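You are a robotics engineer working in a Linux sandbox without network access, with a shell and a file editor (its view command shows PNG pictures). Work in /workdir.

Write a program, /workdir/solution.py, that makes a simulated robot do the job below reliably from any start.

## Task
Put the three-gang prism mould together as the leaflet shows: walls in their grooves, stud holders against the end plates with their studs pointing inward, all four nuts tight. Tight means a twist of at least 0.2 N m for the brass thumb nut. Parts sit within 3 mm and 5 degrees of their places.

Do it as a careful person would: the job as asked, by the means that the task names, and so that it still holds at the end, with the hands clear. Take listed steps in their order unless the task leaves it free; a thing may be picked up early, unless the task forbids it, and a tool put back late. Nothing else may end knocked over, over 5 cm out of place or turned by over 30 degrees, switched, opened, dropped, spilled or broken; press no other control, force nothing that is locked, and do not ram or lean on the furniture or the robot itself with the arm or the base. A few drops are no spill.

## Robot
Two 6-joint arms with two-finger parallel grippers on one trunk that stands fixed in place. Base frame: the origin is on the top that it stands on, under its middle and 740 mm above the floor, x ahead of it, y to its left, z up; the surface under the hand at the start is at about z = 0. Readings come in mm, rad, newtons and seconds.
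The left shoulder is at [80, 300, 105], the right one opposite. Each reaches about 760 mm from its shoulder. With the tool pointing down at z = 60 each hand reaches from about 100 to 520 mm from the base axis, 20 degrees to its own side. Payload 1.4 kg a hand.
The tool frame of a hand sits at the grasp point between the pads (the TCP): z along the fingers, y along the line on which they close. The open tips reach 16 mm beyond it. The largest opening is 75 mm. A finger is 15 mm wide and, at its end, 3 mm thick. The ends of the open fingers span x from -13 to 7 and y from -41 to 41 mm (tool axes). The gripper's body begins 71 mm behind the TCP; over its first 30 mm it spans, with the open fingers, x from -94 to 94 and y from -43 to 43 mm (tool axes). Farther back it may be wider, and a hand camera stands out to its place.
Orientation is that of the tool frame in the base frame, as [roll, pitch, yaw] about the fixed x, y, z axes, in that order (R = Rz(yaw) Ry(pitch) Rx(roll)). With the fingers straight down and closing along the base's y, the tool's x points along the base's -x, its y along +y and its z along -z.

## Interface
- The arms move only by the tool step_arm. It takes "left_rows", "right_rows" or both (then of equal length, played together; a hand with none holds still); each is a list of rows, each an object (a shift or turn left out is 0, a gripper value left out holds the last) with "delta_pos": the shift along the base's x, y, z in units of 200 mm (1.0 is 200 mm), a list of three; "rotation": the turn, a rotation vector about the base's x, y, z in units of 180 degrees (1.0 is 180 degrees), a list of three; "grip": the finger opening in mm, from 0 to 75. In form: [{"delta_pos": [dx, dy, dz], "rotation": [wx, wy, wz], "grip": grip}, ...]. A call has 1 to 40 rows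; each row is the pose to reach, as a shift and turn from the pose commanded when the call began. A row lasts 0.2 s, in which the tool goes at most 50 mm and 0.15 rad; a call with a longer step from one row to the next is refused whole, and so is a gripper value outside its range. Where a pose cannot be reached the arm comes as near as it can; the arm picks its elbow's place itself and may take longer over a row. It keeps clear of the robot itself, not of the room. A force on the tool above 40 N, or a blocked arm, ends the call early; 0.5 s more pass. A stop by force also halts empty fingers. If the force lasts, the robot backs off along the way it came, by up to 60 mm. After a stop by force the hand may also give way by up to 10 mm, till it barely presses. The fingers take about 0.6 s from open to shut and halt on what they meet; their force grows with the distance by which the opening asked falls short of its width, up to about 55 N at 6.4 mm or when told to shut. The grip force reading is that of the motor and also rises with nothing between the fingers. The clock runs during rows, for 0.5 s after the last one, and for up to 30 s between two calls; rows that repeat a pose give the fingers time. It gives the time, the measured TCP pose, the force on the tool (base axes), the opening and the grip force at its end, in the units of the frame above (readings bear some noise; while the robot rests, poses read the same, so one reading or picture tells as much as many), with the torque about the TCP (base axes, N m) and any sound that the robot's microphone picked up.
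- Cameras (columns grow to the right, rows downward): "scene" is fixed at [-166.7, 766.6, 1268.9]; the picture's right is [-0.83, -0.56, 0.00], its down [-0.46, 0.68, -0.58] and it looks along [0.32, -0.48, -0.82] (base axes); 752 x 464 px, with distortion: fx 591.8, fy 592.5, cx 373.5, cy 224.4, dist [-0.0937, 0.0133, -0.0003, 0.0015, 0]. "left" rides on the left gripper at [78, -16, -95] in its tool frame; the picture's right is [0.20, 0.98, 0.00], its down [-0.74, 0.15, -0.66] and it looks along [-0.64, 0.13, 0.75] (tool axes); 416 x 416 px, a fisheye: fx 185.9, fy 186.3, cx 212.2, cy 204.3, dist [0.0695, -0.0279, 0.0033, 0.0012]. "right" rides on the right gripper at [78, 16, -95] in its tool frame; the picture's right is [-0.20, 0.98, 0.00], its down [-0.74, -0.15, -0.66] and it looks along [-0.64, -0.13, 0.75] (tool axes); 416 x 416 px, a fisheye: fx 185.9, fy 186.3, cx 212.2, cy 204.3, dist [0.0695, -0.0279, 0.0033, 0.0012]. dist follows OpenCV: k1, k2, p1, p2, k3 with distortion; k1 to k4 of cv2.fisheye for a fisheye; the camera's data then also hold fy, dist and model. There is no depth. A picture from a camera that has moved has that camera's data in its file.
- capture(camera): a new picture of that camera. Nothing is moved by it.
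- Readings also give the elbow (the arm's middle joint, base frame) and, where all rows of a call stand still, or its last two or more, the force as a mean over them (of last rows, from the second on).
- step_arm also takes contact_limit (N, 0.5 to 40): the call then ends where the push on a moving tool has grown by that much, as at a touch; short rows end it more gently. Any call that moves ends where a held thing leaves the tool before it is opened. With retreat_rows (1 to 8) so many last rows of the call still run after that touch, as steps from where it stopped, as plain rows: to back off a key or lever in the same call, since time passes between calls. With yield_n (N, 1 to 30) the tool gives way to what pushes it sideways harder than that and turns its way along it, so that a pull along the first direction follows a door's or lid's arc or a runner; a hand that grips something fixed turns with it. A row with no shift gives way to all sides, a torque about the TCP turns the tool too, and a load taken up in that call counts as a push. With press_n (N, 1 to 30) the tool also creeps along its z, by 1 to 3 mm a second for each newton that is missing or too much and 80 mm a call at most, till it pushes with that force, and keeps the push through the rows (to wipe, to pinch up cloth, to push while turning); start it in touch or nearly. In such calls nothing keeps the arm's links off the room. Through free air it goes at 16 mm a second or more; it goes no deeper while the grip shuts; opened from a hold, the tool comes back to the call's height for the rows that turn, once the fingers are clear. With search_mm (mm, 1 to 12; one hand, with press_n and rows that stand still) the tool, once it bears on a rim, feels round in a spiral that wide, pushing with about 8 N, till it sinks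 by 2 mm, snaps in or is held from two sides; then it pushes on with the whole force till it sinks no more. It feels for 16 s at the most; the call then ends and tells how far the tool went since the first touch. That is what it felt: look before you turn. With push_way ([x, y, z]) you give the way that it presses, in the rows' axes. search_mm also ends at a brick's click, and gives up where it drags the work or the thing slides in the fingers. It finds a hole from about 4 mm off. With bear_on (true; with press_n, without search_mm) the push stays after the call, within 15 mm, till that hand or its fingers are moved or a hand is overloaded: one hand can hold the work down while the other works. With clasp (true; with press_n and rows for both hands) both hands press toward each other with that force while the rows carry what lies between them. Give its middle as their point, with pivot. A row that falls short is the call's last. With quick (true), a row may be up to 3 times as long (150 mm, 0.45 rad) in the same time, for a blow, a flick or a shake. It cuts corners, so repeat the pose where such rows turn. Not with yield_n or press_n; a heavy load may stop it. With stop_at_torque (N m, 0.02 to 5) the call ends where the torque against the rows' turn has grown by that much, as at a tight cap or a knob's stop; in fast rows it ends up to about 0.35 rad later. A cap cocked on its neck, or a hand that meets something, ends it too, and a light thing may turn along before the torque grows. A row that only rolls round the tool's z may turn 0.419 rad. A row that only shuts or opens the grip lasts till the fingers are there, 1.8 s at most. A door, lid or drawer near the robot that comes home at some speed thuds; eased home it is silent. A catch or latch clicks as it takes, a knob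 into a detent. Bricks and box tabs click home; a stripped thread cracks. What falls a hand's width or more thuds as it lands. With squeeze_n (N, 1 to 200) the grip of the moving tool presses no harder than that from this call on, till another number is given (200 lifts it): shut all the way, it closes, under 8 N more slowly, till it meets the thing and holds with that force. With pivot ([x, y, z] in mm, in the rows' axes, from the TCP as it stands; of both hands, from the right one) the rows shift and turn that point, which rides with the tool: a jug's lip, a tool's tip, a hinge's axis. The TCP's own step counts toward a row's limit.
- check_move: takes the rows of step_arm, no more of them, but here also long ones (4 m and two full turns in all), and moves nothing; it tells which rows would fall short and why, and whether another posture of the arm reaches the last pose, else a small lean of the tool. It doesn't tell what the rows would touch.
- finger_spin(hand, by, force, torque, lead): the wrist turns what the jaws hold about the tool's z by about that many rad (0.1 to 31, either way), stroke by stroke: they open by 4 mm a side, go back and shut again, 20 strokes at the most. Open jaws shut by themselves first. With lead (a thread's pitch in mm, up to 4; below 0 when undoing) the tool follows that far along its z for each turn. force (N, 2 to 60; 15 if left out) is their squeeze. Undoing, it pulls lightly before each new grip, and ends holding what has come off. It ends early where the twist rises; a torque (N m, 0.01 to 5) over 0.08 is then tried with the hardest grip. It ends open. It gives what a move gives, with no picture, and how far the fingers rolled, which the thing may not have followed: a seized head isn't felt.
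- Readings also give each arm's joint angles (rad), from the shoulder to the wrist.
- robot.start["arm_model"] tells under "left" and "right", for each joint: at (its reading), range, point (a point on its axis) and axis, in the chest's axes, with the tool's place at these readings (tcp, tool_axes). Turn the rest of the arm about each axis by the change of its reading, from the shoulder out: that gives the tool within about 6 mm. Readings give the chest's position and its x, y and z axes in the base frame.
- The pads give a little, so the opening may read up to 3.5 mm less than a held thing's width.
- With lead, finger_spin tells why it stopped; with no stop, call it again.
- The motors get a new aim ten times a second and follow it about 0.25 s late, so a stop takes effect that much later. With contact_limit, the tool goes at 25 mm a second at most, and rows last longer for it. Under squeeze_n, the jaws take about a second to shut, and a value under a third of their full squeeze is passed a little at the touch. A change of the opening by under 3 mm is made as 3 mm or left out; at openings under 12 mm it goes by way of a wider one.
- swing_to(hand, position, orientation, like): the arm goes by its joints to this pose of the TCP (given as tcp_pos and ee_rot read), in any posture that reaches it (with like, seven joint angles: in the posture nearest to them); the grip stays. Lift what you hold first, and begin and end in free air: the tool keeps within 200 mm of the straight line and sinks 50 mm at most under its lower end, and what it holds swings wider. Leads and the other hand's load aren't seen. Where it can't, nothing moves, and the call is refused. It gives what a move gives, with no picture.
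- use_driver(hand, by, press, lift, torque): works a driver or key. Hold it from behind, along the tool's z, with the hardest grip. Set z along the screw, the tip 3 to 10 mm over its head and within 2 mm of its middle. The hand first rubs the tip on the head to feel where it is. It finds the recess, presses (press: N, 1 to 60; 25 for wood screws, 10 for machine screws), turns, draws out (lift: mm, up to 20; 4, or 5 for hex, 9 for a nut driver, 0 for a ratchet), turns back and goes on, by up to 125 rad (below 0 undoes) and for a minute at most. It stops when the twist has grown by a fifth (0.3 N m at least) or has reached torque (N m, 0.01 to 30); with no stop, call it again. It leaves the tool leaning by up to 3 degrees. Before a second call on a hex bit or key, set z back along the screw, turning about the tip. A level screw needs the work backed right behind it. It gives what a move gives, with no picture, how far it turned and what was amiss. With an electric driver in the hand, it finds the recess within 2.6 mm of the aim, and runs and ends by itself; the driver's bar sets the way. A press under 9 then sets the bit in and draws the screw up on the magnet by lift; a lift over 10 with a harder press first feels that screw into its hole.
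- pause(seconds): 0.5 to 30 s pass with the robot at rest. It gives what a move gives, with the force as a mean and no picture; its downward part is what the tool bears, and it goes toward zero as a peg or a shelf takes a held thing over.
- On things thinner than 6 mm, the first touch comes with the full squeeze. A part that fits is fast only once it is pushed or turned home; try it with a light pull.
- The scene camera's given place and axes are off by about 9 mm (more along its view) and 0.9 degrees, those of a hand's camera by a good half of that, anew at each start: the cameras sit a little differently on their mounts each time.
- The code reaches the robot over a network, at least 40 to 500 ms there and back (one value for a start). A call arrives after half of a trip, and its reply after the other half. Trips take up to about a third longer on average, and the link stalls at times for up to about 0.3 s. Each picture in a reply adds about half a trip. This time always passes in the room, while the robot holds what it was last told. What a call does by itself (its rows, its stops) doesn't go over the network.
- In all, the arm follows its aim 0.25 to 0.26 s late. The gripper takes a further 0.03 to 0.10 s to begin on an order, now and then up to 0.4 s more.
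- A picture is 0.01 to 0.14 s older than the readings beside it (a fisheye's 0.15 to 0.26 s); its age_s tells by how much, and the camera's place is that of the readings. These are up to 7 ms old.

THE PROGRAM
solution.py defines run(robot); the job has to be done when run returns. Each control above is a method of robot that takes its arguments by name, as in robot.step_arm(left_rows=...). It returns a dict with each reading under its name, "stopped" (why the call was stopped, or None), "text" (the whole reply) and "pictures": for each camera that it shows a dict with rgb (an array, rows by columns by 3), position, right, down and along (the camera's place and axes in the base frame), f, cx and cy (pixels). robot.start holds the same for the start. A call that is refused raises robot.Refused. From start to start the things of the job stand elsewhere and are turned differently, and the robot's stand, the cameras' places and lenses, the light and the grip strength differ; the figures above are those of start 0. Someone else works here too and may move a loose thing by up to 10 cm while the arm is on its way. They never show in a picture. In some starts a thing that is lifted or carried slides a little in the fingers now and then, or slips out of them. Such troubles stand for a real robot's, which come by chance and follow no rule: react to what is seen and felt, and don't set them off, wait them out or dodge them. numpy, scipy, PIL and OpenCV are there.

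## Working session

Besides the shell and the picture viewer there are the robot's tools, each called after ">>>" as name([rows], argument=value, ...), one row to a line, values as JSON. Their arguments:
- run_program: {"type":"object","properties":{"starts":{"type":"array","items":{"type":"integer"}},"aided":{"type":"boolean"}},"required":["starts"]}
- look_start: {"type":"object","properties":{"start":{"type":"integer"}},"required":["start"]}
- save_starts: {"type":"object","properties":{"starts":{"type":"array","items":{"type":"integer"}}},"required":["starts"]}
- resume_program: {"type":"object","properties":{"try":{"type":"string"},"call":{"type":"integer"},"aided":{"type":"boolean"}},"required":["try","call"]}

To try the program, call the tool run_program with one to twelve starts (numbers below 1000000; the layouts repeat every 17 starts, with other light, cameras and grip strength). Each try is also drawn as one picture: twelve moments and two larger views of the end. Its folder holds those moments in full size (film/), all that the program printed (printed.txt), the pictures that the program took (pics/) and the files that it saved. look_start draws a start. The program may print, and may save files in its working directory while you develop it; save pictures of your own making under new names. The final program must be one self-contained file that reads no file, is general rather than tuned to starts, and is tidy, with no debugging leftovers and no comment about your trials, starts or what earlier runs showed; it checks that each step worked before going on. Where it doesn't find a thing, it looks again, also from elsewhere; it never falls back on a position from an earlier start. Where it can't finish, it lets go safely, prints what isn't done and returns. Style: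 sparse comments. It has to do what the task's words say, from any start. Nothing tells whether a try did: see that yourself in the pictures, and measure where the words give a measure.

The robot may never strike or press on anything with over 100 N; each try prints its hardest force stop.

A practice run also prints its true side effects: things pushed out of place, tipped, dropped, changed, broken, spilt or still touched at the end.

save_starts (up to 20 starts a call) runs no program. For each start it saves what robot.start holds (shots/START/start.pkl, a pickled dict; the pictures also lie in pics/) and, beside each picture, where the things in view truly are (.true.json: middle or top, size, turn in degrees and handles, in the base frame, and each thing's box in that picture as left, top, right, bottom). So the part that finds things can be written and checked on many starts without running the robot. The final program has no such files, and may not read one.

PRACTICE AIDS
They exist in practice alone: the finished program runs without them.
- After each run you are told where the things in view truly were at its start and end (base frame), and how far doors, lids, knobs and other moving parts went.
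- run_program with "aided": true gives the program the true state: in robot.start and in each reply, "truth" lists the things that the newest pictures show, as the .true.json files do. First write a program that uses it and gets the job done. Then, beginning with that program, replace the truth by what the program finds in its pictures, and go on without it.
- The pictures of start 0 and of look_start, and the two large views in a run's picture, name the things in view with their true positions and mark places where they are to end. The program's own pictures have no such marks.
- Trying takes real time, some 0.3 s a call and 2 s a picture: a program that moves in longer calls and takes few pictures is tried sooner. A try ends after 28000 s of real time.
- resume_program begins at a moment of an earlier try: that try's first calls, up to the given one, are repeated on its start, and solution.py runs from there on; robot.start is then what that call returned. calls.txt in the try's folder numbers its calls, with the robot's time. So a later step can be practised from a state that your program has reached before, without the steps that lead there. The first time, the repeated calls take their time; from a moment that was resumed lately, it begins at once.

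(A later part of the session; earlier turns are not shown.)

```bash
cd /workdir; cat src/f_bench.py src/c_view.py
```

```text
# ---------------------------------------------------------------- the bench: what stands where, and how to get about

class Part:
    def __init__(self, kind, pose):
        self.kind, self.pose, self.shape = kind, pose, SHAPES[kind]
        self.seat, self.handled, self.tight = None, False, False


POSTS = np.array([[(-45, -45, 0), (45, 45, 900)]] + [box for y in (-300, 300) for box in (
    [(20, y - 45, 0), (110, y + 45, 150)], [(22, y - 102, 0), (98, y + 102, 20)])], float)
PARTITION = np.array([[(-900, 85, 0), (900, 300, 900)]], float)
ARM_SLACK = prior((2, 2, 1.5), 0.6)


def slab(height):
    return np.array([[(-200, -900, 0), (1000, 900, height)]], float), np.eye(4)


class Bench:
    def __init__(self, robot):
        self.robot = robot
        self.arms = [Arm(robot, "left"), Arm(robot, "right")]
        self.parts = []
        self.base = self.leaflet = self.top = None
        self.sightings, self.views = [], []
        self.fixtures = [(POSTS, np.eye(4))]
        self.unseen = [slab(50)]
        self.hints, self.ghosts = [], []
        self.upset, self.setbacks = False, 0
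        self.rng = np.random.default_rng(0)

    def obstacles(self, *skip):
        return self.fixtures + self.unseen + [(p.shape.boxes, p.pose) for p in self.parts if p not in skip]

    def scenery(self, *skip):
        return [(p.shape, p.pose) for p in self.parts if p not in skip]

    def mould(self):
        return [self.base] + [p for p in self.parts if p.seat is not None]

    def look(self, arm=None):
        """A picture from a hand's camera or the scene's, with a mask of what the robot leaves open."""
        view = arm.look() if arm else View(self.robot.capture(camera="scene")["pictures"]["scene"])
        view.open = view.clear.copy()
        for other in self.arms:
            if other.part:
                other.part.pose = other.pose() @ other.held
            centres, radii = other.body()
            count = 16 if other is arm else None
            blot(view, view.open, centres[:count], radii[:count])
        return view

    def balls(self, arm):
        balls = hand_balls(arm.name, arm.opening)
        if arm.part:
            held = part_balls(arm.part.kind, 0)
            balls = np.vstack([balls, np.c_[apply(arm.held, held[:, :3]), held[:, 3]]])
        return balls

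    def elbow_room(self, arm, q):
        """For each posture, the least gap of the arm to the mast and the partition, and of the hand to its own arm."""
        bones = arm.bones(q)
        hand = hand_balls(arm.name, arm.opening)[-22:]
        own = np.linalg.norm(apply(arm.pose(q), hand[:, :3])[:, :, None] - bones[:, None, 4:15], axis=-1) - hand[:, 3:] - 42
        return np.minimum(clearance(bones[:, 8:], 40, [(POSTS[:1], np.eye(4))] + self.fixtures[1:]), own.min((1, 2)))

    def raised(self, arm, q, height):
        """A posture with the tool straight above where it is, or else with the arm lifted from the shoulder."""
        T = arm.pose(q)
        rise = max(0.0, height - T[2, 3])
        up, room = arm.solve(shifted(T, Z * rise))
        return up if room > 0.05 else q + np.eye(6)[1] * rise / arm.chain.jacobian(q)[2, 1]

    def travel(self, arm, goal, speed=200.0):
        """Takes the hand to these joint readings on a way that keeps clear of everything."""
        for other in self.arms:
            if other is not arm and not other.parked:
                self.park(other)
        self.route(arm, goal, speed)

    def route(self, arm, goal, speed=200.0):
        start, balls, obstacles = arm.q, self.balls(arm), self.obstacles(arm.part)
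        ways = [[start, goal]]
        for pull in (0, 0.5, 1):
            for height in (100, 130, 170) if pull == 0 else (130,):
                ups = [self.raised(arm, q, height) for q in (start, goal)]
                pulled = [q + pull * (arm.home - q) * (0, 1, 1, 1, 0, 0) for q in ups]
                ways.append([start, ups[0]] + (pulled if pull else []) + [ups[1], goal])
        room = lambda q: np.minimum(room_for(balls, arm.pose(q), obstacles), self.elbow_room(arm, q) + 18)
        ends = room(np.array([start, goal]))
        best = (-np.inf, None)
        for way in ways:
            path = np.vstack([np.linspace(a, b, 2 + int(np.abs(b - a).max() / 0.04)) for a, b in zip(way, way[1:])])
            poses = arm.pose(path)
            away = [np.linalg.norm(apply(poses, balls[::9, :3]) - apply(poses[i], balls[::9, :3]), axis=-1).max(-1) for i in (0, -1)]
            need = np.minimum(18, np.minimum(*[end - 1.5 + 0.15 * d for end, d in zip(ends, away)]))
            spare = (room(path) - need).min()
            best = max(best, (spare, way), key=lambda entry: entry[0])
            if spare > 0:
                break
        log("route", arm.name, len(best[1]), best[0])  # dbg
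        if best[0] < -8:
            raise Blocked("there is no free way for the %s hand" % arm.name)
        arm.parked = False
        way = [q for q, before in zip(best[1][1:], best[1]) if np.abs(q - before).max() > 1e-3]
        for q in way:
            lead = arm.drag(q) * np.sign(q - arm.q) * (np.abs(q - arm.q) > 0.002)
            arm.glide(arm.aim_for(q) + lead, speed, rest=int(q is way[-1]))

    def park(self, arm):
        self.route(arm, arm.home)
        arm.parked = True

    def viewpoints(self, arm, target, distances, count, margin=29):
        """Random postures, clear of everything, in which the hand's camera has the target well in view."""
        rng, foot = self.rng, arm.chain.point[0]
        heading = np.arctan2(*(target - foot)[1::-1])
        R = (axis_turns(Z, heading) @ axis_turns(Y, rng.uniform(-0.75, 0.2, count)) @ axis_turns(X, rng.normal(0, 0.2, count))
             @ axis_turns(Z, rng.uniform(-1.8, 1.8, count)) @ DOWN)
        ray = unit(np.c_[rng.normal(0, 0.15, count), rng.uniform(-0.75, -0.2, count), np.ones(count)])
        sight = apply(arm.mount, ray * rng.uniform(*distances, (count, 1)))
        tools = np.tile(np.eye(4), (count, 1, 1))
        tools[:, :3, :3], tools[:, :3, 3] = R, target - (R @ sight[..., None])[..., 0]
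        q, room = arm.solve(tools)
        good = np.flatnonzero(room > 0.12)
        if len(good):
            good = good[(room_for(self.balls(arm), tools[good], self.obstacles(arm.part)) >= margin) & (self.elbow_room(arm, q[good]) > 15)]
        return q[good], tools[good]

    def in_view(self, arm, tools, points):
        """Which points the hand's camera would show from each of these poses of the tool."""
        eyes = tools @ arm.mount
        return arm.view.shows(arm.view.project((points - eyes[:, None, :3, 3]) @ eyes[:, :3, :3]), arm.view.clear)

    def visit(self, arm, postures):
        """Goes to the first of these postures that has a free way to it, and gives its number."""
        for i, posture in enumerate(postures[:6]):
            try:
                self.travel(arm, posture)
                return i
            except Blocked:
                continue

    # ------------------------------------------------------------ calibration

    def find_mount(self, arm):
        """Where the camera sits on the hand, from the outline of the open fingers."""
        nominal = camera_mount(arm.name)
        view = View(self.robot.capture(camera=arm.name)["pictures"][arm.name])
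        view.pose = nominal
        spread = joined(prior(3.5, 0.3), np.r_[6 * nominal[:3, 2], 0, 0, 0][:, None])
        for widen in (1, 2):
            fit = Fit([view], [(finger_shape(arm.width), np.eye(4))], spread * np.repeat((widen, 1), 3)[:, None], (0, 0, 0), seek=8)
            log("mount", arm.name, fit.nudge[:3], fit.support)  # dbg
            if fit.support > 0.85:
                arm.mount, arm.view = inv(fit.moved(np.eye(4))) @ nominal, view
                mask_hand(view, arm.mount, arm.width)
                return True
        return False

    def sight_base(self, arm, spread):
        view, tool = self.look(arm), arm.pose()
        fit = Fit([view], [(self.base.shape, self.base.pose)], spread, tool[:3, 3], self.scenery(self.base), seek=5)
        show("calib", view, fit)  # dbg
        if fit.support > 0.7 and fit.seen > 50:
            self.note_base(arm, view, fit.moved(self.base.pose), 3 * np.linalg.inv(fit.info + np.linalg.inv(4 * spread @ spread.T)))

    def note_base(self, arm, view, seen, noise):
        slack = arm.chain.jacobian(arm.q) * (0.0015, 0.0015, 0.002, 0.004, 0.004, 0.004)
        noise = noise + slack @ slack.T + prior(0.3, 0.1) ** 2
        self.sightings.append((arm, arm.q, inv(seen) @ arm.pose(), np.linalg.inv(np.linalg.cholesky(noise))))
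        self.views.append(view)
        self.adjust()

    def adjust(self):
        """The arms' errors and the base plate's place that best explain all sightings of the plate."""
        spread = np.r_[ERROR_SPREAD, ERROR_SPREAD, 30, 30, 0.1]
        mean = np.r_[ERROR_MEAN, ERROR_MEAN, self.base.pose[:2, 3], yaw_of(self.base.pose)]
        state = np.r_[self.arms[0].error, self.arms[1].error, mean[26:]]
        for _ in range(3):
            rows, misses = [np.diag(1 / spread)], [(mean - state) / spread]
            for arm, q, tool, whiten in self.sightings:
                T = self.base.pose @ tool
                miss = whiten @ gap(arm.pose(q), T)
                slope = np.zeros((6, 29))
                first = 13 * self.arms.index(arm)
                slope[:, first:first + 13] = arm.error_slope(q)
                slope[:, 26:] = -about(np.eye(6)[:, [0, 1, 5]], self.base.pose[:3, 3], T[:3, 3])
                trust = 1 / np.sqrt(1 + miss @ miss / 30) if len(self.sightings) > 3 else 1
                rows.append(trust * whiten @ slope)
                misses.append(trust * miss)
            state = state + np.linalg.lstsq(np.vstack(rows) * spread, np.concatenate(misses), rcond=None)[0] * spread
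            self.arms[0].error, self.arms[1].error = state[:13], state[13:26]
            self.base.pose = flat_pose(state[26], state[27], 0, state[28])
        for view, (arm, _, tool, _) in zip(self.views, self.sightings):
            view.pose = self.base.pose @ tool @ arm.mount
        log("adjust", np.array([np.linalg.norm(m) for m in misses[1:]]).round(1))  # dbg

    def calibrate(self, arm, wanted=8):
        """Looks at the base plate from postures that tell most about the arm's errors."""
        known = np.eye(13)
        for attempt in range(2 * wanted):
            done = sum(s[0] is arm for s in self.sightings)
            if done >= wanted:
                break
            postures, tools = self.viewpoints(arm, self.base.pose[:3, 3], (190, 300) if done else (260, 340), 600)
            shown = self.in_view(arm, tools, apply(self.base.pose, self.base.shape.samples[::9, 0] * (1.15, 1.15, 1))).mean(1)
            postures = postures[np.argsort(-shown)[:max(3, len(shown) * (done + 1) // (done + 4))]]
            postures = self.rng.permutation(postures)[:60]
            slopes = np.array([np.linalg.solve(prior(1, 0.3), arm.error_slope(q)) * ERROR_SPREAD for q in postures])
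            order = np.argsort([0.3 * np.abs(q - arm.q).max() - np.linalg.slogdet(known + s.T @ s)[1] for q, s in zip(postures, slopes)])
            taken = self.visit(arm, postures[order])
            if taken is not None:
                known += slopes[order[taken]].T @ slopes[order[taken]]
                self.sight_base(arm, prior(14, 2.5) if done < 2 else prior(6, 1.8) if done < 4 else prior(3, 1))
        log("error", arm.name, arm.error[:10] * 1000, arm.error[10:], self.base.pose[:2, 3], yaw_of(self.base.pose) / DEG)  # dbg
        if sum(s[0] is arm for s in self.sightings) < wanted / 2:
            raise Trouble("the %s hand's camera does not make out the base plate" % arm.name)


# ---------------------------------------------------------------- pictures and edge fitting

def sample(image, uv):
    flat = uv.reshape(-1, 2).astype(np.float32)
    pad = -len(flat) % 512
    grid = np.concatenate([flat, np.zeros((pad, 2), np.float32)]).reshape(-1, 512, 2)
    values = cv2.remap(image, grid, None, cv2.INTER_LINEAR, borderMode=cv2.BORDER_REPLICATE)
    return values.reshape((-1,) + image.shape[2:])[:len(flat)].reshape(uv.shape[:-1] + image.shape[2:])


class View:
    """A picture with its lens, its pose and a mask of the pixels that show the room."""

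    def __init__(self, picture):
        self.rgb = np.asarray(picture["rgb"])
        self.fisheye = picture.get("model") == "fisheye"
        self.focal = np.array([picture["f"], picture.get("fy", picture["f"])])
        self.centre = np.array([picture["cx"], picture["cy"]])
        self.dist = np.array(picture.get("dist", np.zeros(5)), float)
        u, _, vt = np.linalg.svd(np.stack([picture["right"], picture["down"], picture["along"]], 1))
        self.pose = frame(picture["position"], u @ vt)
        h, w = self.rgb.shape[:2]
        self.mask = np.zeros((h, w), np.uint8)
        self.mask[3:-3, 3:-3] = 1
        if self.fisheye:
            v, u = np.mgrid[:h, :w]
            self.mask &= np.hypot(u - self.centre[0], v - self.centre[1]) < 1.13 * self.focal[0]
        self.clear, self.open, self.hand = self.mask, self.mask, []

    def project(self, P):
        """Pixels of points given in the camera's frame."""
        x, y, z, k = P[..., 0], P[..., 1], P[..., 2], self.dist
        if self.fisheye:
            r = np.hypot(x, y) + 1e-9
            angle = np.minimum(np.arctan2(r, z), 1.6)
            t = angle * angle
            scale = angle * (1 + t * (k[0] + t * (k[1] + t * (k[2] + t * k[3])))) / r
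            return np.stack([x * scale, y * scale], -1) * self.focal + self.centre
        a, b = np.clip(x / np.maximum(z, 1), -1.2, 1.2), np.clip(y / np.maximum(z, 1), -1.2, 1.2)
        t = a * a + b * b
        scale = 1 + t * (k[0] + t * (k[1] + t * k[4]))
        return np.stack([a * scale + 2 * k[2] * a * b + k[3] * (t + 2 * a * a),
                         b * scale + 2 * k[3] * a * b + k[2] * (t + 2 * b * b)], -1) * self.focal + self.centre

    def pixels(self, points):
        return self.project(apply(inv(self.pose), points))

    def rays(self, uv):
        """Unit directions, in the camera's frame, of pixels."""
        uv = np.asarray(uv, float)
        guess = (uv - self.centre) / self.focal
        for _ in range(8):
            r = np.linalg.norm(guess, axis=-1, keepdims=True) + 1e-9
            ray = np.concatenate([guess * np.sin(r) / r, np.cos(r)] if self.fisheye else [guess, np.ones_like(r)], -1)
            guess = guess + (uv - self.project(100 * ray)) / self.focal
        return unit(ray)

    def shows(self, uv, mask):
        h, w = mask.shape
        u, v = np.rint(uv[..., 0]).astype(int), np.rint(uv[..., 1]).astype(int)
        return mask[np.clip(v, 0, h - 1), np.clip(u, 0, w - 1)] > 0

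    def sees(self, points):
        """Which points lie in the picture and not behind the hand."""
        P = apply(inv(self.pose), points)
        uv = self.project(P)
        seen = self.shows(uv, self.mask) & (P[:, 2] > 0)
        for planes in self.hand:
            doubt = np.flatnonzero(seen & ~self.shows(uv, self.clear))
            rate = P[doubt] @ planes[:, :3].T
            t = (1.2 - planes[:, 3]) / np.where(np.abs(rate) < 1e-9, 1e-9, rate)
            enter, leave = np.where(rate < 0, t, 0).max(1), np.where(rate < 0, 1, t).min(1)
            seen[doubt] = enter > np.minimum(leave, 1)
        return seen

    @lru_cache(4)
    def image(self):
        return self.rgb.astype(np.float32)

    @cached_property
    def ridges(self):
        """Thinned edges as vectors at twice their angle."""
        image = cv2.GaussianBlur(self.image(), (0, 0), 0.8)
        gx, gy = [steps(cv2.Sobel(image, -1, dx, 1 - dx, scale=1 / 8), image) for dx in (1, 0)]
        xx, xy, yy = np.sum(gx * gx, -1), np.sum(gx * gy, -1), np.sum(gy * gy, -1)
        level = cv2.blur(image.mean(-1), (9, 9)) / 100 + 0.2
        strength, angle = np.sqrt(np.hypot(xx - yy, 2 * xy) / level), np.arctan2(2 * xy, xx - yy)
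        grid = np.stack(np.meshgrid(*[np.arange(n, dtype=np.float32) for n in strength.shape[::-1]]), -1)
        across = np.stack([np.cos(angle / 2), np.sin(angle / 2)], -1)
        ridge = np.maximum(*[cv2.remap(strength, grid + s * across, None, cv2.INTER_LINEAR) for s in (-1, 1)]) <= strength
        return ((clearness(strength) * ridge * self.mask)[..., None] * np.stack([np.cos(angle), np.sin(angle)], -1)).astype(np.float16)

    @lru_cache(16)
    def field(self, blur):
        return cv2.GaussianBlur(self.ridges.astype(np.float32), (0, 0), blur) * (2.5 * blur)

    @cached_property
    def tints(self):
        r, g, b = np.moveaxis(np.log(cv2.GaussianBlur(self.image(), (0, 0), 0.8) + 6), -1, 0)
        lit = self.mask > 0
        warm, yellow = r - b, g - 0.46 * r - 0.54 * b
        warm, yellow = warm - np.percentile(warm[lit], 15), yellow - np.median(yellow[lit])
        grey, top = ramp(warm, 0.48, 0.22) * ramp(warm, -0.4, -0.2), np.median(np.r_[warm[lit & (warm > 0.3)], 0.6])
        tints = dict(steel=grey, blue=ramp(warm, -0.2, -0.45), brass=ramp(yellow, 0.09, 0.2) * ramp(warm, 0.3, 0.5),
                     wood=ramp(warm - top, 0.03, 0.2), white=grey * ramp(g - np.median(g[lit]), 0.15, 0.45))
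        return {material: np.rint(255 * tint).astype(np.uint8) for material, tint in tints.items()}

    @lru_cache(8)
    def colour(self, material):
        """From 0 to 1, how well each pixel shows this material."""
        return self.tints[material] / np.float32(255)

    def match(self, blur, uv, normal):
        """How well the picture shows edges with these normals at these pixels: about 1 on a clear edge."""
        found = sample(self.field(blur), uv)
        return np.minimum(found[..., 0] * (normal[..., 0] ** 2 - normal[..., 1] ** 2) + found[..., 1] * 2 * normal[..., 0] * normal[..., 1], 1)


def steps(change, colour):
    """A change of colour, weighted so that a change of tint counts more than one of light."""
    light = change.mean(-1, keepdims=True)
    return np.concatenate([light, 1.15 * (change - light * colour / (colour.mean(-1, keepdims=True) + 5))], -1)


def clearness(strength):
    return strength ** 2 / (strength ** 2 + 4.0 ** 2)


class Edges:
    """The edges of some parts as a view should show them, and the steps in colour found across them."""
    STEP = 0.5

    def __init__(self, view, parts, others, pivot):
        eye = view.pose[:3, 3]
        columns = []
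        for shape, T in parts:
            P, tangent, tags, weight = shape.edges_from(apply(inv(T), eye))
            columns.append((apply(T, P), tangent @ T[:3, :3].T, tags, weight))
        P, tangent, tags, weight = [np.concatenate(c) for c in zip(*columns)]
        keep = view.sees(P)
        for shape, T in list(parts) + list(others):
            if len(shape.boxes):
                keep[keep] = ~blocked(apply(inv(T), P[keep]), apply(inv(T), eye), shape.boxes)
        P, tangent, tags = P[keep], tangent[keep], tags[keep]
        uv = view.pixels(P)
        slope = np.stack([view.pixels(P + 0.01 * e) - uv for e in (X, Y, Z)], -1) / 0.01
        along = np.einsum("nij,nj->ni", slope, tangent)
        stretch = np.linalg.norm(along, axis=1)
        along = unit(along)
        normal = along[:, ::-1] * (1, -1)
        self.view, self.points, self.tags, self.uv, self.normal, self.stretch = view, P, tags, uv, normal, stretch
        self.motion = np.concatenate([slope, np.cross((P - pivot)[:, None], slope)], -1)
        self.jacobian = np.einsum("ni,nij->nj", normal, self.motion)
        self.offsets = np.arange(-5, 5.01, self.STEP)
        if not len(P):
            self.strength = np.zeros((0, len(self.offsets)))
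            self.weight = np.zeros(0)
            return
        line = uv[:, None] + self.offsets[:, None] * normal[:, None]
        spread = np.clip(stretch, 0.7, 1.5)[:, None, None] * along[:, None]
        spread[tags == "hole"] *= 0.5
        profile = sum(sample(view.image(), line + s * spread) for s in (-1, 0, 1)) / 3
        profile = cv2.GaussianBlur(profile, (7, 1), 1.0)
        change = steps(np.gradient(profile, self.STEP, axis=1), profile)
        level = np.sqrt(profile.mean(-1).mean(-1, keepdims=True) / 100 + 0.2)
        self.strength = np.linalg.norm(change, axis=-1) / level * view.shows(line, view.mask)
        self.weight = weight[keep] * np.clip(stretch * 1.2, 0.05, 1) * self.apart()

    def apart(self):
        """Low for samples that run too close beside another edge to be told from it."""
        _, near = cKDTree(self.uv).query(self.uv, [k + 1 for k in range(min(14, len(self.uv)))])
        d = self.uv[near] - self.uv[:, None]
        across = np.abs(np.sum(d * self.normal[:, None], -1))
        beside = np.sum(d * d, -1) - across ** 2 < (2.2 * np.maximum(self.stretch, 0.5)[:, None]) ** 2
        beside &= (np.abs(np.sum(self.normal[near] * self.normal[:, None], -1)) > 0.8) & (across > 0.45)
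        nearest = np.where(beside, across, 9).min(1)
        return np.clip((nearest - 1.5) / 2.5, 0.1, 1)

    def peaks(self, count=4):
        """Offsets and strengths of the strongest steps across each sample."""
        s = self.strength
        mid, left, right = s[:, 1:-1], s[:, :-2], s[:, 2:]
        height = np.where((mid >= left) & (mid > right) & (left > 0) & (right > 0), mid, 0)
        place = self.offsets[1:-1] + self.STEP * 0.5 * (left - right) / np.minimum(left - 2 * mid + right, -1e-6)
        best = np.argsort(-height, 1)[:, :count]
        return np.take_along_axis(place, best, 1), np.take_along_axis(height, best, 1)


def search(edges, spread, rng):
    """Distinct nudges from a normal prior, best first, that lay the edges on those of their pictures."""
    n = spread.shape[1]
    total = sum(e.weight.sum() for e in edges)
    picks = [(e, rng.choice(len(e.uv), 1 + int(160 * e.weight.sum() / total), p=e.weight / e.weight.sum())) for e in edges if len(e.uv)]
    J = np.concatenate([e.jacobian[i] for e, i in picks]) @ spread
    metric = J.T @ J / len(J)

    def score(tries, blur):
        found = [e.view.match(blur, e.uv[i] + (tries @ (e.motion[i] @ spread).reshape(-1, n).T).reshape(len(tries), -1, 2), e.normal[i])
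                 for e, i in picks]
        return np.concatenate(found, 1).mean(1) - 0.005 * np.sum(tries * tries, 1)

    size = np.sqrt(np.trace(metric))
    blurs = [b for b in (6.0, 3.5, 2.0) if b < size / 2.2] + [1.2, 1.2, 1.2]
    kept = rng.normal(size=(int(np.clip(150 * size, 400, 2500)), n)) * 1.2
    kept = kept[np.argsort(-score(kept, blurs[0]))[:40]]
    for blur, count in zip(blurs, np.geomspace(36, 12, len(blurs)).astype(int)):
        stride = np.linalg.cholesky(np.linalg.inv(metric * n / (1.3 * blur) ** 2 + 3 * np.eye(n)))
        tries = kept[:, None] + (rng.normal(size=(len(kept), 24, n)) * np.linspace(0, 1.5, 24)[:, None]) @ stride.T
        scores = score(tries.reshape(-1, n), blur).reshape(len(kept), -1)
        kept = tries[np.arange(len(kept)), scores.argmax(1)][np.argsort(-scores.max(1))[:count]]
    distinct = []
    for u in kept:
        if all((u - v) @ metric @ (u - v) > 1.0 for v in distinct):
            distinct.append(u)
    return [spread @ u for u in distinct]


class Fit:
    """Moves parts as one body, within a prior given as a 6 x n square root of a covariance, onto a picture's edges."""

    def __init__(self, views, parts, spread, pivot, others=(), seek=3):
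        self.pivot, self.spread = np.array(pivot, float), spread
        self.look = lambda: [Edges(v, [(s, self.moved(T)) for s, T in parts], others, self.pivot + self.nudge[:3]) for v in views]
        self.nudge = np.zeros(6)
        self.support = self.seen = 0.0
        self.merit = -1.0
        self.info = np.zeros((6, 6))
        self.edges = self.look()
        if sum(len(e.uv) for e in self.edges) < 8:
            return
        best = dict(vars(self))
        for self.nudge in search(self.edges, spread, np.random.default_rng(0))[:seek] if seek else [self.nudge]:
            if self.settle() and self.merit > best["merit"]:
                best = dict(vars(self))
            if best["support"] > 0.9:
                break
        vars(self).update(best)

    def settle(self):
        for widths in ((1.6, 1.3, 1.1), (1.0, 0.8, 0.7)):
            self.edges = self.look()
            if sum(len(e.uv) for e in self.edges) < 8:
                return False
            self.refine(widths)
        return True

    def moved(self, T):
        centre = frame(self.pivot)
        return nudged(centre, self.nudge) @ inv(centre) @ T

    def refine(self, widths):
        edges = [e for e in self.edges if len(e.uv)]
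        J = np.concatenate([e.jacobian for e in edges])
        weight = np.concatenate([e.weight for e in edges])
        place, height = [np.concatenate(c) for c in zip(*[e.peaks() for e in edges])]
        rows, step = np.arange(len(J)), np.zeros(6)
        A = J @ self.spread
        now = np.linalg.lstsq(self.spread, self.nudge, rcond=None)[0]
        for width in np.repeat(widths, 2):
            miss = place - (J @ step)[:, None]
            trust = clearness(height) / (1 + (miss / width) ** 2) ** 2
            best = np.argmax(trust * (0.5 + height / (height.max(1, keepdims=True) + 1e-6)), 1)
            w = weight * trust[rows, best] / 0.8 ** 2
            u = np.linalg.solve(A.T @ (w[:, None] * A) + np.eye(len(now)), A.T @ (w * place[rows, best]) - now)
            step = self.spread @ u
        self.nudge = np.r_[self.nudge[:3] + step[:3], rotvec(rot(step[3:]) @ rot(self.nudge[3:]))]
        self.info = J.T @ (w[:, None] * J)
        self.miss = miss[rows, best]
        self.hit = (np.abs(self.miss) < 1.0) * np.clip(height[rows, best] / 2.0 - 0.5, 0, 1)
        self.tags = np.concatenate([e.tags for e in edges])
        self.points = np.concatenate([e.points for e in edges])
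        self.weight = weight
        self.seen = weight.sum()
        self.support = weight @ self.hit / self.seen
        self.merit = weight @ (self.hit * clearness(height[rows, best]) * (1 - self.miss ** 2 / 2)) / self.seen - 0.005 * np.sum((now + u) ** 2)


def prior(shift, turn):
    """Independent standard deviations in mm and degrees, each one number or three."""
    sigma = np.r_[np.ones(3) * shift, np.ones(3) * turn * DEG]
    return np.diag(sigma)[:, sigma > 0]


def about(spread, pivot, other):
    """A prior about one pivot as one about another."""
    return np.vstack([spread[:3] + np.cross(spread[3:].T, np.subtract(other, pivot)).T, spread[3:]])


def joined(*spreads):
    """The prior of the sum of independent nudges."""
    values, vectors = np.linalg.eigh(sum(s @ s.T for s in spreads))
    return (vectors * np.sqrt(np.maximum(values, 0)))[:, values > 1e-10]


def mask_hand(view, mount, opening):
    """Takes the hand's own fingers and body out of the view's mask, and notes how far off they are."""
    hulls = [finger_points(h, side, opening) for h in FINGER_HULLS for side in (-1, 1)] + [np.array(RAIL, float)]
    hulls.append(np.array([(x, y, z) for x in (-75, -12) for y in (-30, 30) for z in (-90, -200)], float))
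    hidden = np.zeros_like(view.mask)
    for corners in hulls:
        corners = apply(inv(mount), corners)
        t = np.linspace(0, 1, 4)[:, None, None, None]
        uv = view.project((corners[:, None] * t + corners * (1 - t)).reshape(-1, 3))
        cv2.fillConvexPoly(hidden, cv2.convexHull(np.rint(uv).astype(np.int32)), 1)
        view.hand.append(ConvexHull(corners).equations)
    view.clear = view.mask & (1 - cv2.dilate(hidden, cv2.getStructuringElement(cv2.MORPH_ELLIPSE, (7, 7))))
```

```bash
cd /workdir; cat src/g_handle.py
```

```text
# ---------------------------------------------------------------- taking hold and letting go

def height_over(kind, pose, tool):
    """How far the tool must rise for its fingertips to be well over the part."""
    tips = apply(tool, [(x, 0, z) for x, _, z in FINGER_OUTLINE])[:, 2].min()
    return apply(pose, corners_of(kind))[:, 2].max() - tips + 11


def gripped(kind, held):
    """The pose near this one in which the part lies square between the pads."""
    middle, R = apply(held, middle_of(kind)), held[:3, :3]
    face = R[:, np.argmax(np.abs(R[1]))]
    face = unit(Y - R[:, 2] * R[1, 2]) if kind == "nut" else face * np.sign(face[1])
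    return frame(middle * (1, 0, 1), rot(np.cross(face, Y)) @ R) @ frame(-middle_of(kind))


class Handler(Survey):
    def reach(self, arm, T, speed=80.0, tries=3, within=0.8):
        """Brings the tool straight to a nearby pose, making up for friction."""
        goal = arm.solve(T)[0]
        lever = np.linalg.norm(arm.chain.jacobian(goal)[:3], axis=0) + 90
        for _ in range(tries):
            miss = goal - arm.q
            way, drag = np.sign(miss), arm.drag(goal)
            off = np.abs(miss) * lever > within / 2
            if np.abs(miss * lever).max() < within:
                break
            if np.abs(miss * lever).max() > 12:
                path = arm.solve(np.array([blend(arm.pose(), T, t) for t in (0.25, 0.5, 0.75, 1)]))[0]
                arm.glide(arm.aim_for(path) + 0.9 * drag * way * off, speed, rest=1)
            else:
                lag = (arm.aim - arm.aim_for(arm.q)) * way
                arm.play([arm.aim + off * (miss + way * np.where(lag > 0.6 * drag, 0, 0.9 * drag - lag))] * 2)
        log("  reach", gap(arm.pose(), T) / (1, 1, 1, DEG, DEG, DEG))  # dbg

    def lift(self, arm, rise, speed=80.0):
        self.reach(arm, arm.pose(self.raised(arm, arm.q, arm.pose()[2, 3] + rise)), speed, tries=1)

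    def sight(self, arm, part, view, last, spread):
        """A resting part's pose as this arm sees it."""
        for widen in (1, 3):
            fit = Fit([view], [(part.shape, last)], widen * spread, apply(last, middle_of(part.kind)), self.scenery(part), seek=4)
            show("sight " + part.kind, view, fit)  # dbg
            log("sight", part.kind, fit.nudge[:3], fit.nudge[3:] / DEG, fit.support, fit.seen)  # dbg
            if fit.support > 0.6 and fit.seen > 15:
                return fit.moved(last)
        self.lose(part)
        raise Trouble("the %s is not where it was" % KINDS[part.kind].name)

    def pick(self, arm, part, grasp, width):
        """Takes hold of a part and lifts it a little, unless a close look at it calls for another plan."""
        planned = part.pose
        over = Z * height_over(part.kind, planned, planned @ grasp)
        room = lambda: room_for(hand_balls(arm.name, width + 8), (part.pose @ grasp)[None], self.obstacles(part), False)[0]
        arm.grip(width + 8 + 2 * np.clip(room() - 3, 0, 8))
        self.travel(arm, arm.solve(shifted(planned @ grasp, over + 12 * Z))[0])
        view = self.look(arm)
        if not self.review(view, apply(planned, middle_of(part.kind)), part):
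            return
        if room() < 0.5 or arm.solve(part.pose @ grasp)[1] < 0.02:
            return
        if arm.opening > width + 11 + 2 * max(room() - 3, 0):
            arm.grip(width + 8 + 2 * max(room() - 3, 0))
        lean = np.r_[0, 0, 0, part.pose[:3, 0] * 3 * DEG * (part.kind == "holder")]
        seen = self.sight(arm, part, view, part.pose, joined(prior((3, 3, 3.5), (0.6, 0.6, 2)), lean[:, None]))
        self.reach(arm, shifted(seen @ grasp, over), tries=1)
        seen = self.sight(arm, part, self.look(arm), seen, prior(2, (0.4, 0.4, 1)))
        for _ in range(2):
            self.reach(arm, seen @ grasp, within=1.5)
            seen = self.sight(arm, part, self.look(arm), seen, prior(1.8, (0.4, 0.4, 0.8)))
            log("before closing", gap(arm.pose(), seen @ grasp)[:3])  # dbg
            if np.linalg.norm(gap(arm.pose(), seen @ grasp)[:3]) < 3:
                break
        held = inv(arm.pose()) @ seen
        arm.grip(0)
        log("closed", arm.width, arm.reply[arm.name + "_grasp_force"])  # dbg
        if not -3 < arm.width - width < 1.5:
            arm.grip(max(arm.width, width) + 8)
            self.lose(part)
            raise Trouble("the fingers missed the %s" % KINDS[part.kind].name)
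        arm.take(part, gripped(part.kind, held))
        part.handled = True
        self.lift(arm, 25, 50)
        self.sight_held(arm, self.look(arm))

    def sight_held(self, arm, view):
        """Finds how the part lies in the fingers, in which it may have slid."""
        part, tool = arm.part, arm.pose()
        if arm.width < 3:
            raise Trouble("the %s has left the fingers" % KINDS[part.kind].name)
        R, start = np.kron(np.eye(2), tool[:3, :3]), tool @ arm.taken
        others = [(p.shape, p.pose) for p in self.mould() if p is not self.base]
        fit = Fit([view], [(part.shape, start)], R @ prior((2, 1, 2), (0.6, 1, 0.6)), tool[:3, 3], others)
        if fit.support < 0.75:
            wide = Fit([view], [(part.shape, start)], R @ prior((6, 1, 6), (0.6, 7, 0.6)), tool[:3, 3], others, seek=6)
            log("held wide", (R.T @ wide.nudge) / (1, 1, 1, DEG, DEG, DEG), wide.support, wide.merit, fit.merit)  # dbg
            if wide.merit > fit.merit + 0.1 and wide.support > 0.6:
                fit = wide
                arm.take(part, inv(tool) @ wide.moved(start))
        log("held", (R.T @ fit.nudge) / (1, 1, 1, DEG, DEG, DEG), fit.support, fit.seen, "at", arm.held[:3, 3])  # dbg
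        show("held " + part.kind, view, fit)  # dbg
        if fit.support > 0.45:
            arm.held = inv(tool) @ fit.moved(start)
        part.pose = tool @ arm.held
        return fit.support > 0.45

    def sight_mould(self, arm, view, last=None, slack=1.0, without=None):
        """The base plate's pose as this arm sees it; the mould is noted anew if it has been moved."""
        tool, start = arm.pose(), self.base.pose if last is None else last
        mould = [p for p in self.mould() if p is not without]
        others = self.scenery(*mould)

        def fitted(base, spread, seek):
            fit = Fit([view], [(p.shape, base @ inv(self.base.pose) @ p.pose) for p in mould], spread, tool[:3, 3], others, seek=seek)
            log("mould", fit.nudge[:3], fit.nudge[3:] / DEG, fit.support, fit.seen)  # dbg
            show("mould", view, fit)  # dbg
            return fit.support * (fit.seen > 30), fit.moved(base)

        loose = lambda base: joined(2 * ARM_SLACK, about(prior((8, 8, 0), (0, 0, 3)), base[:3, 3], tool[:3, 3]))
        support, seen = fitted(start, slack * ARM_SLACK, 3)
        if support < 0.6:
            support, seen = max((support, seen), fitted(start, loose(start), 8), key=lambda entry: entry[0])
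        if support < 0.5:
            near = view.open - blot(view, view.open.copy(), start[None, :3, 3], 110)
            for _, T in Hunt(view, "base", lambda _: 0, self.rng).run(view.open if not near.any() else near, count=5000)[:4]:
                T = T @ frame(turn=Z * np.pi * (T[:3, 0] @ start[:3, 0] < 0))
                support, seen = max((support, seen), fitted(T, loose(T), 5), key=lambda entry: entry[0])
        if support < 0.5:
            raise Trouble("the mould is not to be made out")
        d = gap(self.base.pose, seen)
        if np.linalg.norm(d[:2]) > 11 or abs(d[5]) > 3.5 * DEG:
            log("MOULD MOVED", d)  # dbg
            self.base.pose = flat_pose(seen[0, 3], seen[1, 3], 0, yaw_of(seen))
            for part in self.mould()[1:]:
                part.pose = self.base.pose @ part.seat
        return seen

    def offset(self, arm, seat, base=None, slack=1.0):
        """The base plate as the arm sees it, and how far the held part is from a seat on it."""
        view = self.look(arm)
        if not self.sight_held(arm, view) and base is None:
            raise Trouble("the %s is not to be made out in the fingers" % KINDS[arm.part.kind].name)
        if base is None:
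            arm.take(arm.part, arm.held)
        base = self.sight_mould(arm, view, base, slack)
        d = gap(seat, inv(base) @ arm.pose() @ arm.held)
        log("OFFSET", d[:3], d[3:] / DEG, arm.force)  # dbg
        return base, d

    def come_over(self, arm, seat, start):
        """Carries the held part to a pose over its seat, and gives the base plate as the arm sees it there."""
        for _ in range(3):
            self.travel(arm, arm.solve(self.base.pose @ start @ inv(arm.held))[0], 150)
            base, d = self.offset(arm, start)
            if np.linalg.norm(d[:2]) < 12 and np.abs(d[3:]).max() < 4 * DEG:
                break
        tool = seat[None] @ inv(arm.held)
        if arm.solve(base @ tool)[1][0] < 0 or room_for(hand_balls(arm.name, arm.width), self.base.pose @ tool, self.obstacles(arm.part))[0] < -1.5:
            raise Blocked("the %s cannot be set in as it is held" % KINDS[arm.part.kind].name)
        return base

    def line_up(self, arm, seat, height):
        """Brings the held part just over the mouth of its seat, each time from the same side of every joint's friction."""
        base = self.come_over(arm, seat, shifted(seat, Z * (height + 18)))
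        J = arm.chain.jacobian(arm.q)
        side = np.array([1, np.sign(J[2, 1]), np.sign(J[2, 2]), -np.sign(J[2, 2]) * np.sign(J[3:, 2] @ J[3:, 3]),
                         -np.sign(J[:2, 0] @ J[:2, 4]), -np.sign(J[5, 0] * J[5, 5])])
        lag = -side * arm.drag(arm.q)
        for attempt in range(5):
            goal = arm.solve(base @ shifted(seat, Z * (height + (3.5 if attempt else 10))) @ inv(arm.held))[0]
            stroke = side * (2 * arm.drag(goal) + 0.013)
            arm.play([arm.aim_for(goal) + lag + stroke * t for t in (1, 1, 0.6, 0.3, 0.1, 0, 0)])
            base, d = self.offset(arm, seat, base, 0.5)
            if d[2] > height + 1.5 or not attempt:
                lag = arm.aim - arm.aim_for(arm.q)
            if np.linalg.norm(d[:2]) + 80 * abs(d[5]) * (arm.part.kind != "nut") < 1.2 and d[2] < height + 7 and np.abs(d[3:5]).max() < 0.012:
                break
        return base, d

    def dip(self, arm, seat):
        """Dips the held holder edgewise into its bay and turns it square, which centres it between the walls."""
        stage = lambda angle, z: seat @ frame((0, 9 * abs(angle), z), Z * angle)
        angles = np.array([55, -55, 45, -45, 35, -35]) * DEG
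        tools = np.array([self.base.pose @ stage(angle, 30) for angle in angles]) @ inv(arm.held)
        costs = hold_costs(arm, tools, self.obstacles(arm.part), 30, arm.width) - 5 * np.abs(angles)
        if costs.min() == np.inf:
            raise Blocked("there is no room to turn a stud holder over its bay")
        angle = angles[np.argmin(costs)]
        base = self.come_over(arm, seat, stage(angle, HEIGHT + 18))
        for _ in range(3):
            self.reach(arm, base @ stage(angle, HEIGHT + 5) @ inv(arm.held), tries=2)
            base, d = self.offset(arm, stage(angle, HEIGHT + 5), base, 0.5)
            if np.linalg.norm(d[:2]) < 2.5:
                break
        self.reach(arm, base @ stage(angle, HEIGHT - 11) @ inv(arm.held), 40, tries=2)
        path = arm.solve(np.array([base @ stage(a, HEIGHT - 11) @ inv(arm.held) for a in np.linspace(angle, 0, 8)]))[0]
        arm.glide((arm.aim_for(path) + 0.9 * arm.drag(path) * np.sign(np.gradient(path, axis=0)))[1:], 100, rest=1)
        log("DIP", angle / DEG, gap(seat, inv(base) @ arm.pose() @ arm.held) / (1, 1, 1, DEG, DEG, DEG), arm.force)  # dbg
        return base, np.r_[0, 0, HEIGHT - 11, 0, 0, 0]

    def wiggle(self, arm, radius=4.5, turns=3, grow=1.0):
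        """Presses the held part lightly on what is under it while it goes round in a ring that grows or shrinks, and yaws to and fro."""
        t = np.r_[np.zeros(3), np.linspace(0, 1, 11 * turns), 1]
        size = np.where(t % 1 > 0, 0.75 + grow * (t - 0.5) / 2, 0)
        phase = 2 * np.pi * turns * t
        d = size[:, None] * np.c_[radius * np.cos(phase), radius * np.sin(phase), np.zeros((len(t), 3)), 0.016 * np.sin(1.4 * phase)]
        arm.press([arm.chain.inverse(nudged(arm.chain.forward(arm.aim), row))[0] for row in d], 1.5)

    def insert(self, arm, seat):
        """Lowers the held part all the way into a seat; gives the base plate as the arm sees it, and the part's offset."""
        K, holder = KINDS[arm.part.kind], arm.part.kind == "holder"
        for attempt in range(4):
            base, d = self.dip(arm, seat) if holder else self.line_up(arm, seat, K.depth)
            for push in range(4):
                self.wiggle(arm, grow=-1.5 if holder else 1)
                before, (base, d) = min(d[2], K.depth), self.offset(arm, seat, base)
                log("RESULT", arm.part.kind, attempt, push, d[:3], d[3:] / DEG)  # dbg
                stalled = d[2] > before - 2
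                if d[2] < (5.5 if stalled else 2.5) and np.abs(d[3:5]).max() < (5 if holder else 2.5) * DEG:
                    return base, d
                if stalled:
                    break
                self.reach(arm, base @ shifted(seat, Z * (d[2] + 2)) @ inv(arm.held), tries=1)
            self.lift(arm, K.depth + 18 - d[2], 50)
        raise Trouble("the %s does not go in" % K.name)

    def let_go(self, arm, pose, seat=None, spare=10, clear=5):
        part, rise = arm.part, height_over(arm.part.kind, arm.pose() @ arm.held, arm.pose())
        part.pose, part.seat = pose, seat
        arm.take(None, None)
        arm.grip(arm.width + spare)
        self.lift(arm, rise + clear)

    def set_down(self, arm, pose):
        """Stands the held part at a place, unless a look shows that this is not free."""
        part = arm.part
        self.travel(arm, arm.solve(shifted(pose, 22 * Z) @ inv(arm.held))[0], 150)
        view = self.look(arm)
        self.sight_held(arm, view)
        if not self.review(view, pose[:3, 3]) or room_for(part_balls(part.kind, 0), shifted(pose, Z)[None], self.obstacles(part), False)[0] < 0.5:
            raise Blocked("the place for the %s is not free" % KINDS[part.kind].name)
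        self.reach(arm, shifted(pose, 6 * Z) @ inv(arm.held), tries=2)
        arm.press([arm.aim] * 9, 3)
        T = arm.pose() @ arm.held
        log("set down", gap(pose, T) / (1, 1, 1, DEG, DEG, DEG))  # dbg
        self.let_go(arm, nudged(pose, gap(pose, T) * (1, 1, 0, 0, 0, 1)))

    # ------------------------------------------------------------ choosing arms and grasps

    def hold_table(self, part, pose, lift, spare):
        """The twins of a pose of the part, and for each arm, twin and grasp what it costs to hold the part so."""
        K, poses = KINDS[part.kind], twins(part.kind, pose)
        return poses, np.array([hold_costs(arm, poses[:, None] @ K.grasps, self.obstacles(part), lift, K.widths + spare) for arm in self.arms])

    def holds(self, part, pose, lift, spare):
        """For each arm and grasp, the least cost of holding the part at this pose, varied after setbacks, and the twin that goes with it."""
        poses, costs = self.hold_table(part, pose, lift, spare)
        whim = self.setbacks * (self.rng.random() + self.rng.random((2, 1)) + self.rng.random(costs[:, 0].shape))
        return costs.min(1) + KINDS[part.kind].costs / 2 + whim, poses[costs.argmin(1)]

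    def strokes(self, nut, pose):
        """For each arm and grasp, the longest clockwise turn of a nut at this pose, and the twin at which it starts."""
        poses, costs = self.hold_table(nut, pose, 20, 20)
        free, spans = costs < 1.2, np.zeros(costs.shape)
        run = free
        for step in range(1, 19):
            run = run & np.roll(free, step, 1)
            spans += run * 10 * DEG
        return spans.max(1), poses[(spans - 0.01 * np.minimum(costs, 9)).argmax(1)]

    def seat_holds(self, part, seat):
        K = KINDS[part.kind]
        if part.kind == "nut":
            spans, poses = self.strokes(part, self.base.pose @ seat)
            return np.where(spans > 1, 3 / np.maximum(spans, 1), np.inf) + K.costs, poses
        costs, poses = self.holds(part, self.base.pose @ seat, K.depth + 10, 5)
        return np.where(K.widths > 7, costs + 2 * K.costs, np.inf), poses

    def spots(self, part, rest):
        """Poses in which a part can be put down on the table or on the bare base plate."""
        poses = [flat_pose(x, y, 0, yaw * DEG) for x in range(110, 520, 30) for y in range(-480, 481, 30) for yaw in range(0, 360, 20)]
        if part.kind == "end":
            poses += [self.base.pose @ flat_pose(x, 0, PLATE, yaw * DEG) for x in (-30, 0, 30) for yaw in (70, 90, 110, 250, 270, 290)]
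        poses, feet = np.array(poses), apply(rest, part_balls(part.kind, 0)[:, :3])
        feet = np.c_[feet, np.zeros(len(feet))][feet[:, 2] < 1][::3]
        poses = poses[self.on_bench(apply(poses, feet[:, :3]), 50).all(1)]
        room = np.concatenate([room_for(feet, chunk, self.obstacles(part, self.base), False) for chunk in np.array_split(poses, 20)])
        off_plate = room_for(feet, poses, [(self.base.shape.boxes, self.base.pose)], False)
        return poses[(room > 20) & ((off_plate > 20) | (poses[:, 2, 3] > 0))] @ rest

    def best_spot(self, part, rest, *legs):
        """Where to put a part down so that it costs least to hold it in one way, as (cost, arm, grasp, opening), of each leg."""
        def costs(poses, obstacles):
            return [np.array([cost + hold_costs(arm, poses @ grasp, obstacles, 45, opening) for cost, arm, grasp, opening in leg]) for leg in legs]

        spots = self.spots(part, rest)
        reach = sum(c.min(0) for c in costs(spots, None))
        order = np.argsort(reach)[:np.isfinite(reach).sum()]
        for chosen in (order[:400:5], order[1::len(order) // 300 + 1]) if len(order) > 1 else ():
            tables = costs(spots[chosen], self.obstacles(part))
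            total = sum(c.min(0) for c in tables)
            best = np.argmin(total)
            if np.isfinite(total[best]):
                return total[best], spots[chosen[best]], np.argmin(tables[0][:, best])
        return np.inf, None, 0

    def relay(self, part, here, starts, rest, onward):
        """The best move of a part to a place from which it can be taken on in one of the onward ways."""
        K = KINDS[part.kind]
        here = np.where(room_for(hand_balls("left", 30), rest @ K.grasps, []) > 1.2, here, np.inf)
        ways = [(a, g) for a in (0, 1) for g in np.argsort(here[a])[:6] if np.isfinite(here[a, g])]
        if not ways or not onward:
            return (np.inf,)
        cost, spot, first = self.best_spot(part, rest, [(here[a, g], self.arms[a], K.grasps[g], K.widths[g] + 8) for a, g in ways], onward)
        return cost + 4, part, starts[ways[first]], *ways[first], spot, False

    def plan(self, kind, seat):
        """The next move towards filling a seat: the part, the arm, the grasp's number, where it goes, and whether that is the seat."""
        K, parts = KINDS[kind], [p for p in self.parts if p.kind == kind and p.seat is None]
        if not parts:
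            return None
        there, goals = self.seat_holds(parts[0], seat)
        heres = sorted([(part, *self.holds(part, part.pose, 45, 8)) for part in parts], key=lambda entry: entry[1].min())
        options = []
        for part, here, starts in heres:
            a, g = np.unravel_index(np.argmin(here + there), here.shape)
            options.append((here[a, g] + there[a, g], part, starts[a, g], a, g, goals[a, g], True))
        onward = [(there[a, g], self.arms[a], K.grasps[g], K.widths[g] + 8) for a in (0, 1) for g in np.argsort(there[a])[:6] if there[a, g] < np.inf]
        for part, here, starts in heres[:3]:
            if min(option[0] for option in options) > here.min() + there.min() + 4:
                options.append(self.relay(part, here, starts, np.eye(4), onward))
        if kind == "holder" and min(option[0] for option in options) == np.inf:
            steep = K.grasps[(K.widths < 7) & (K.grasps[:, 2, 2] < -0.5)]
            onward = [(0, arm, inv(ON_BACK) @ twin @ grasp, 14) for arm in self.arms for twin in twins(kind, ON_BACK) for grasp in steep]
            options += [self.relay(part, here, starts, ON_BACK, onward) for part, here, starts in heres[:2]]
        best = min(options, key=lambda option: option[0])
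        if best[0] == np.inf:
            return None
        cost, part, part.pose, a, g, goal, final = best
        log("PLAN", kind, cost, self.arms[a].name, part.pose[:3, 3], K.grasps[g][:3, 2], goal[:3, 3], final, np.array([o[0] for o in options]))  # dbg
        return part, self.arms[a], g, goal, final
```

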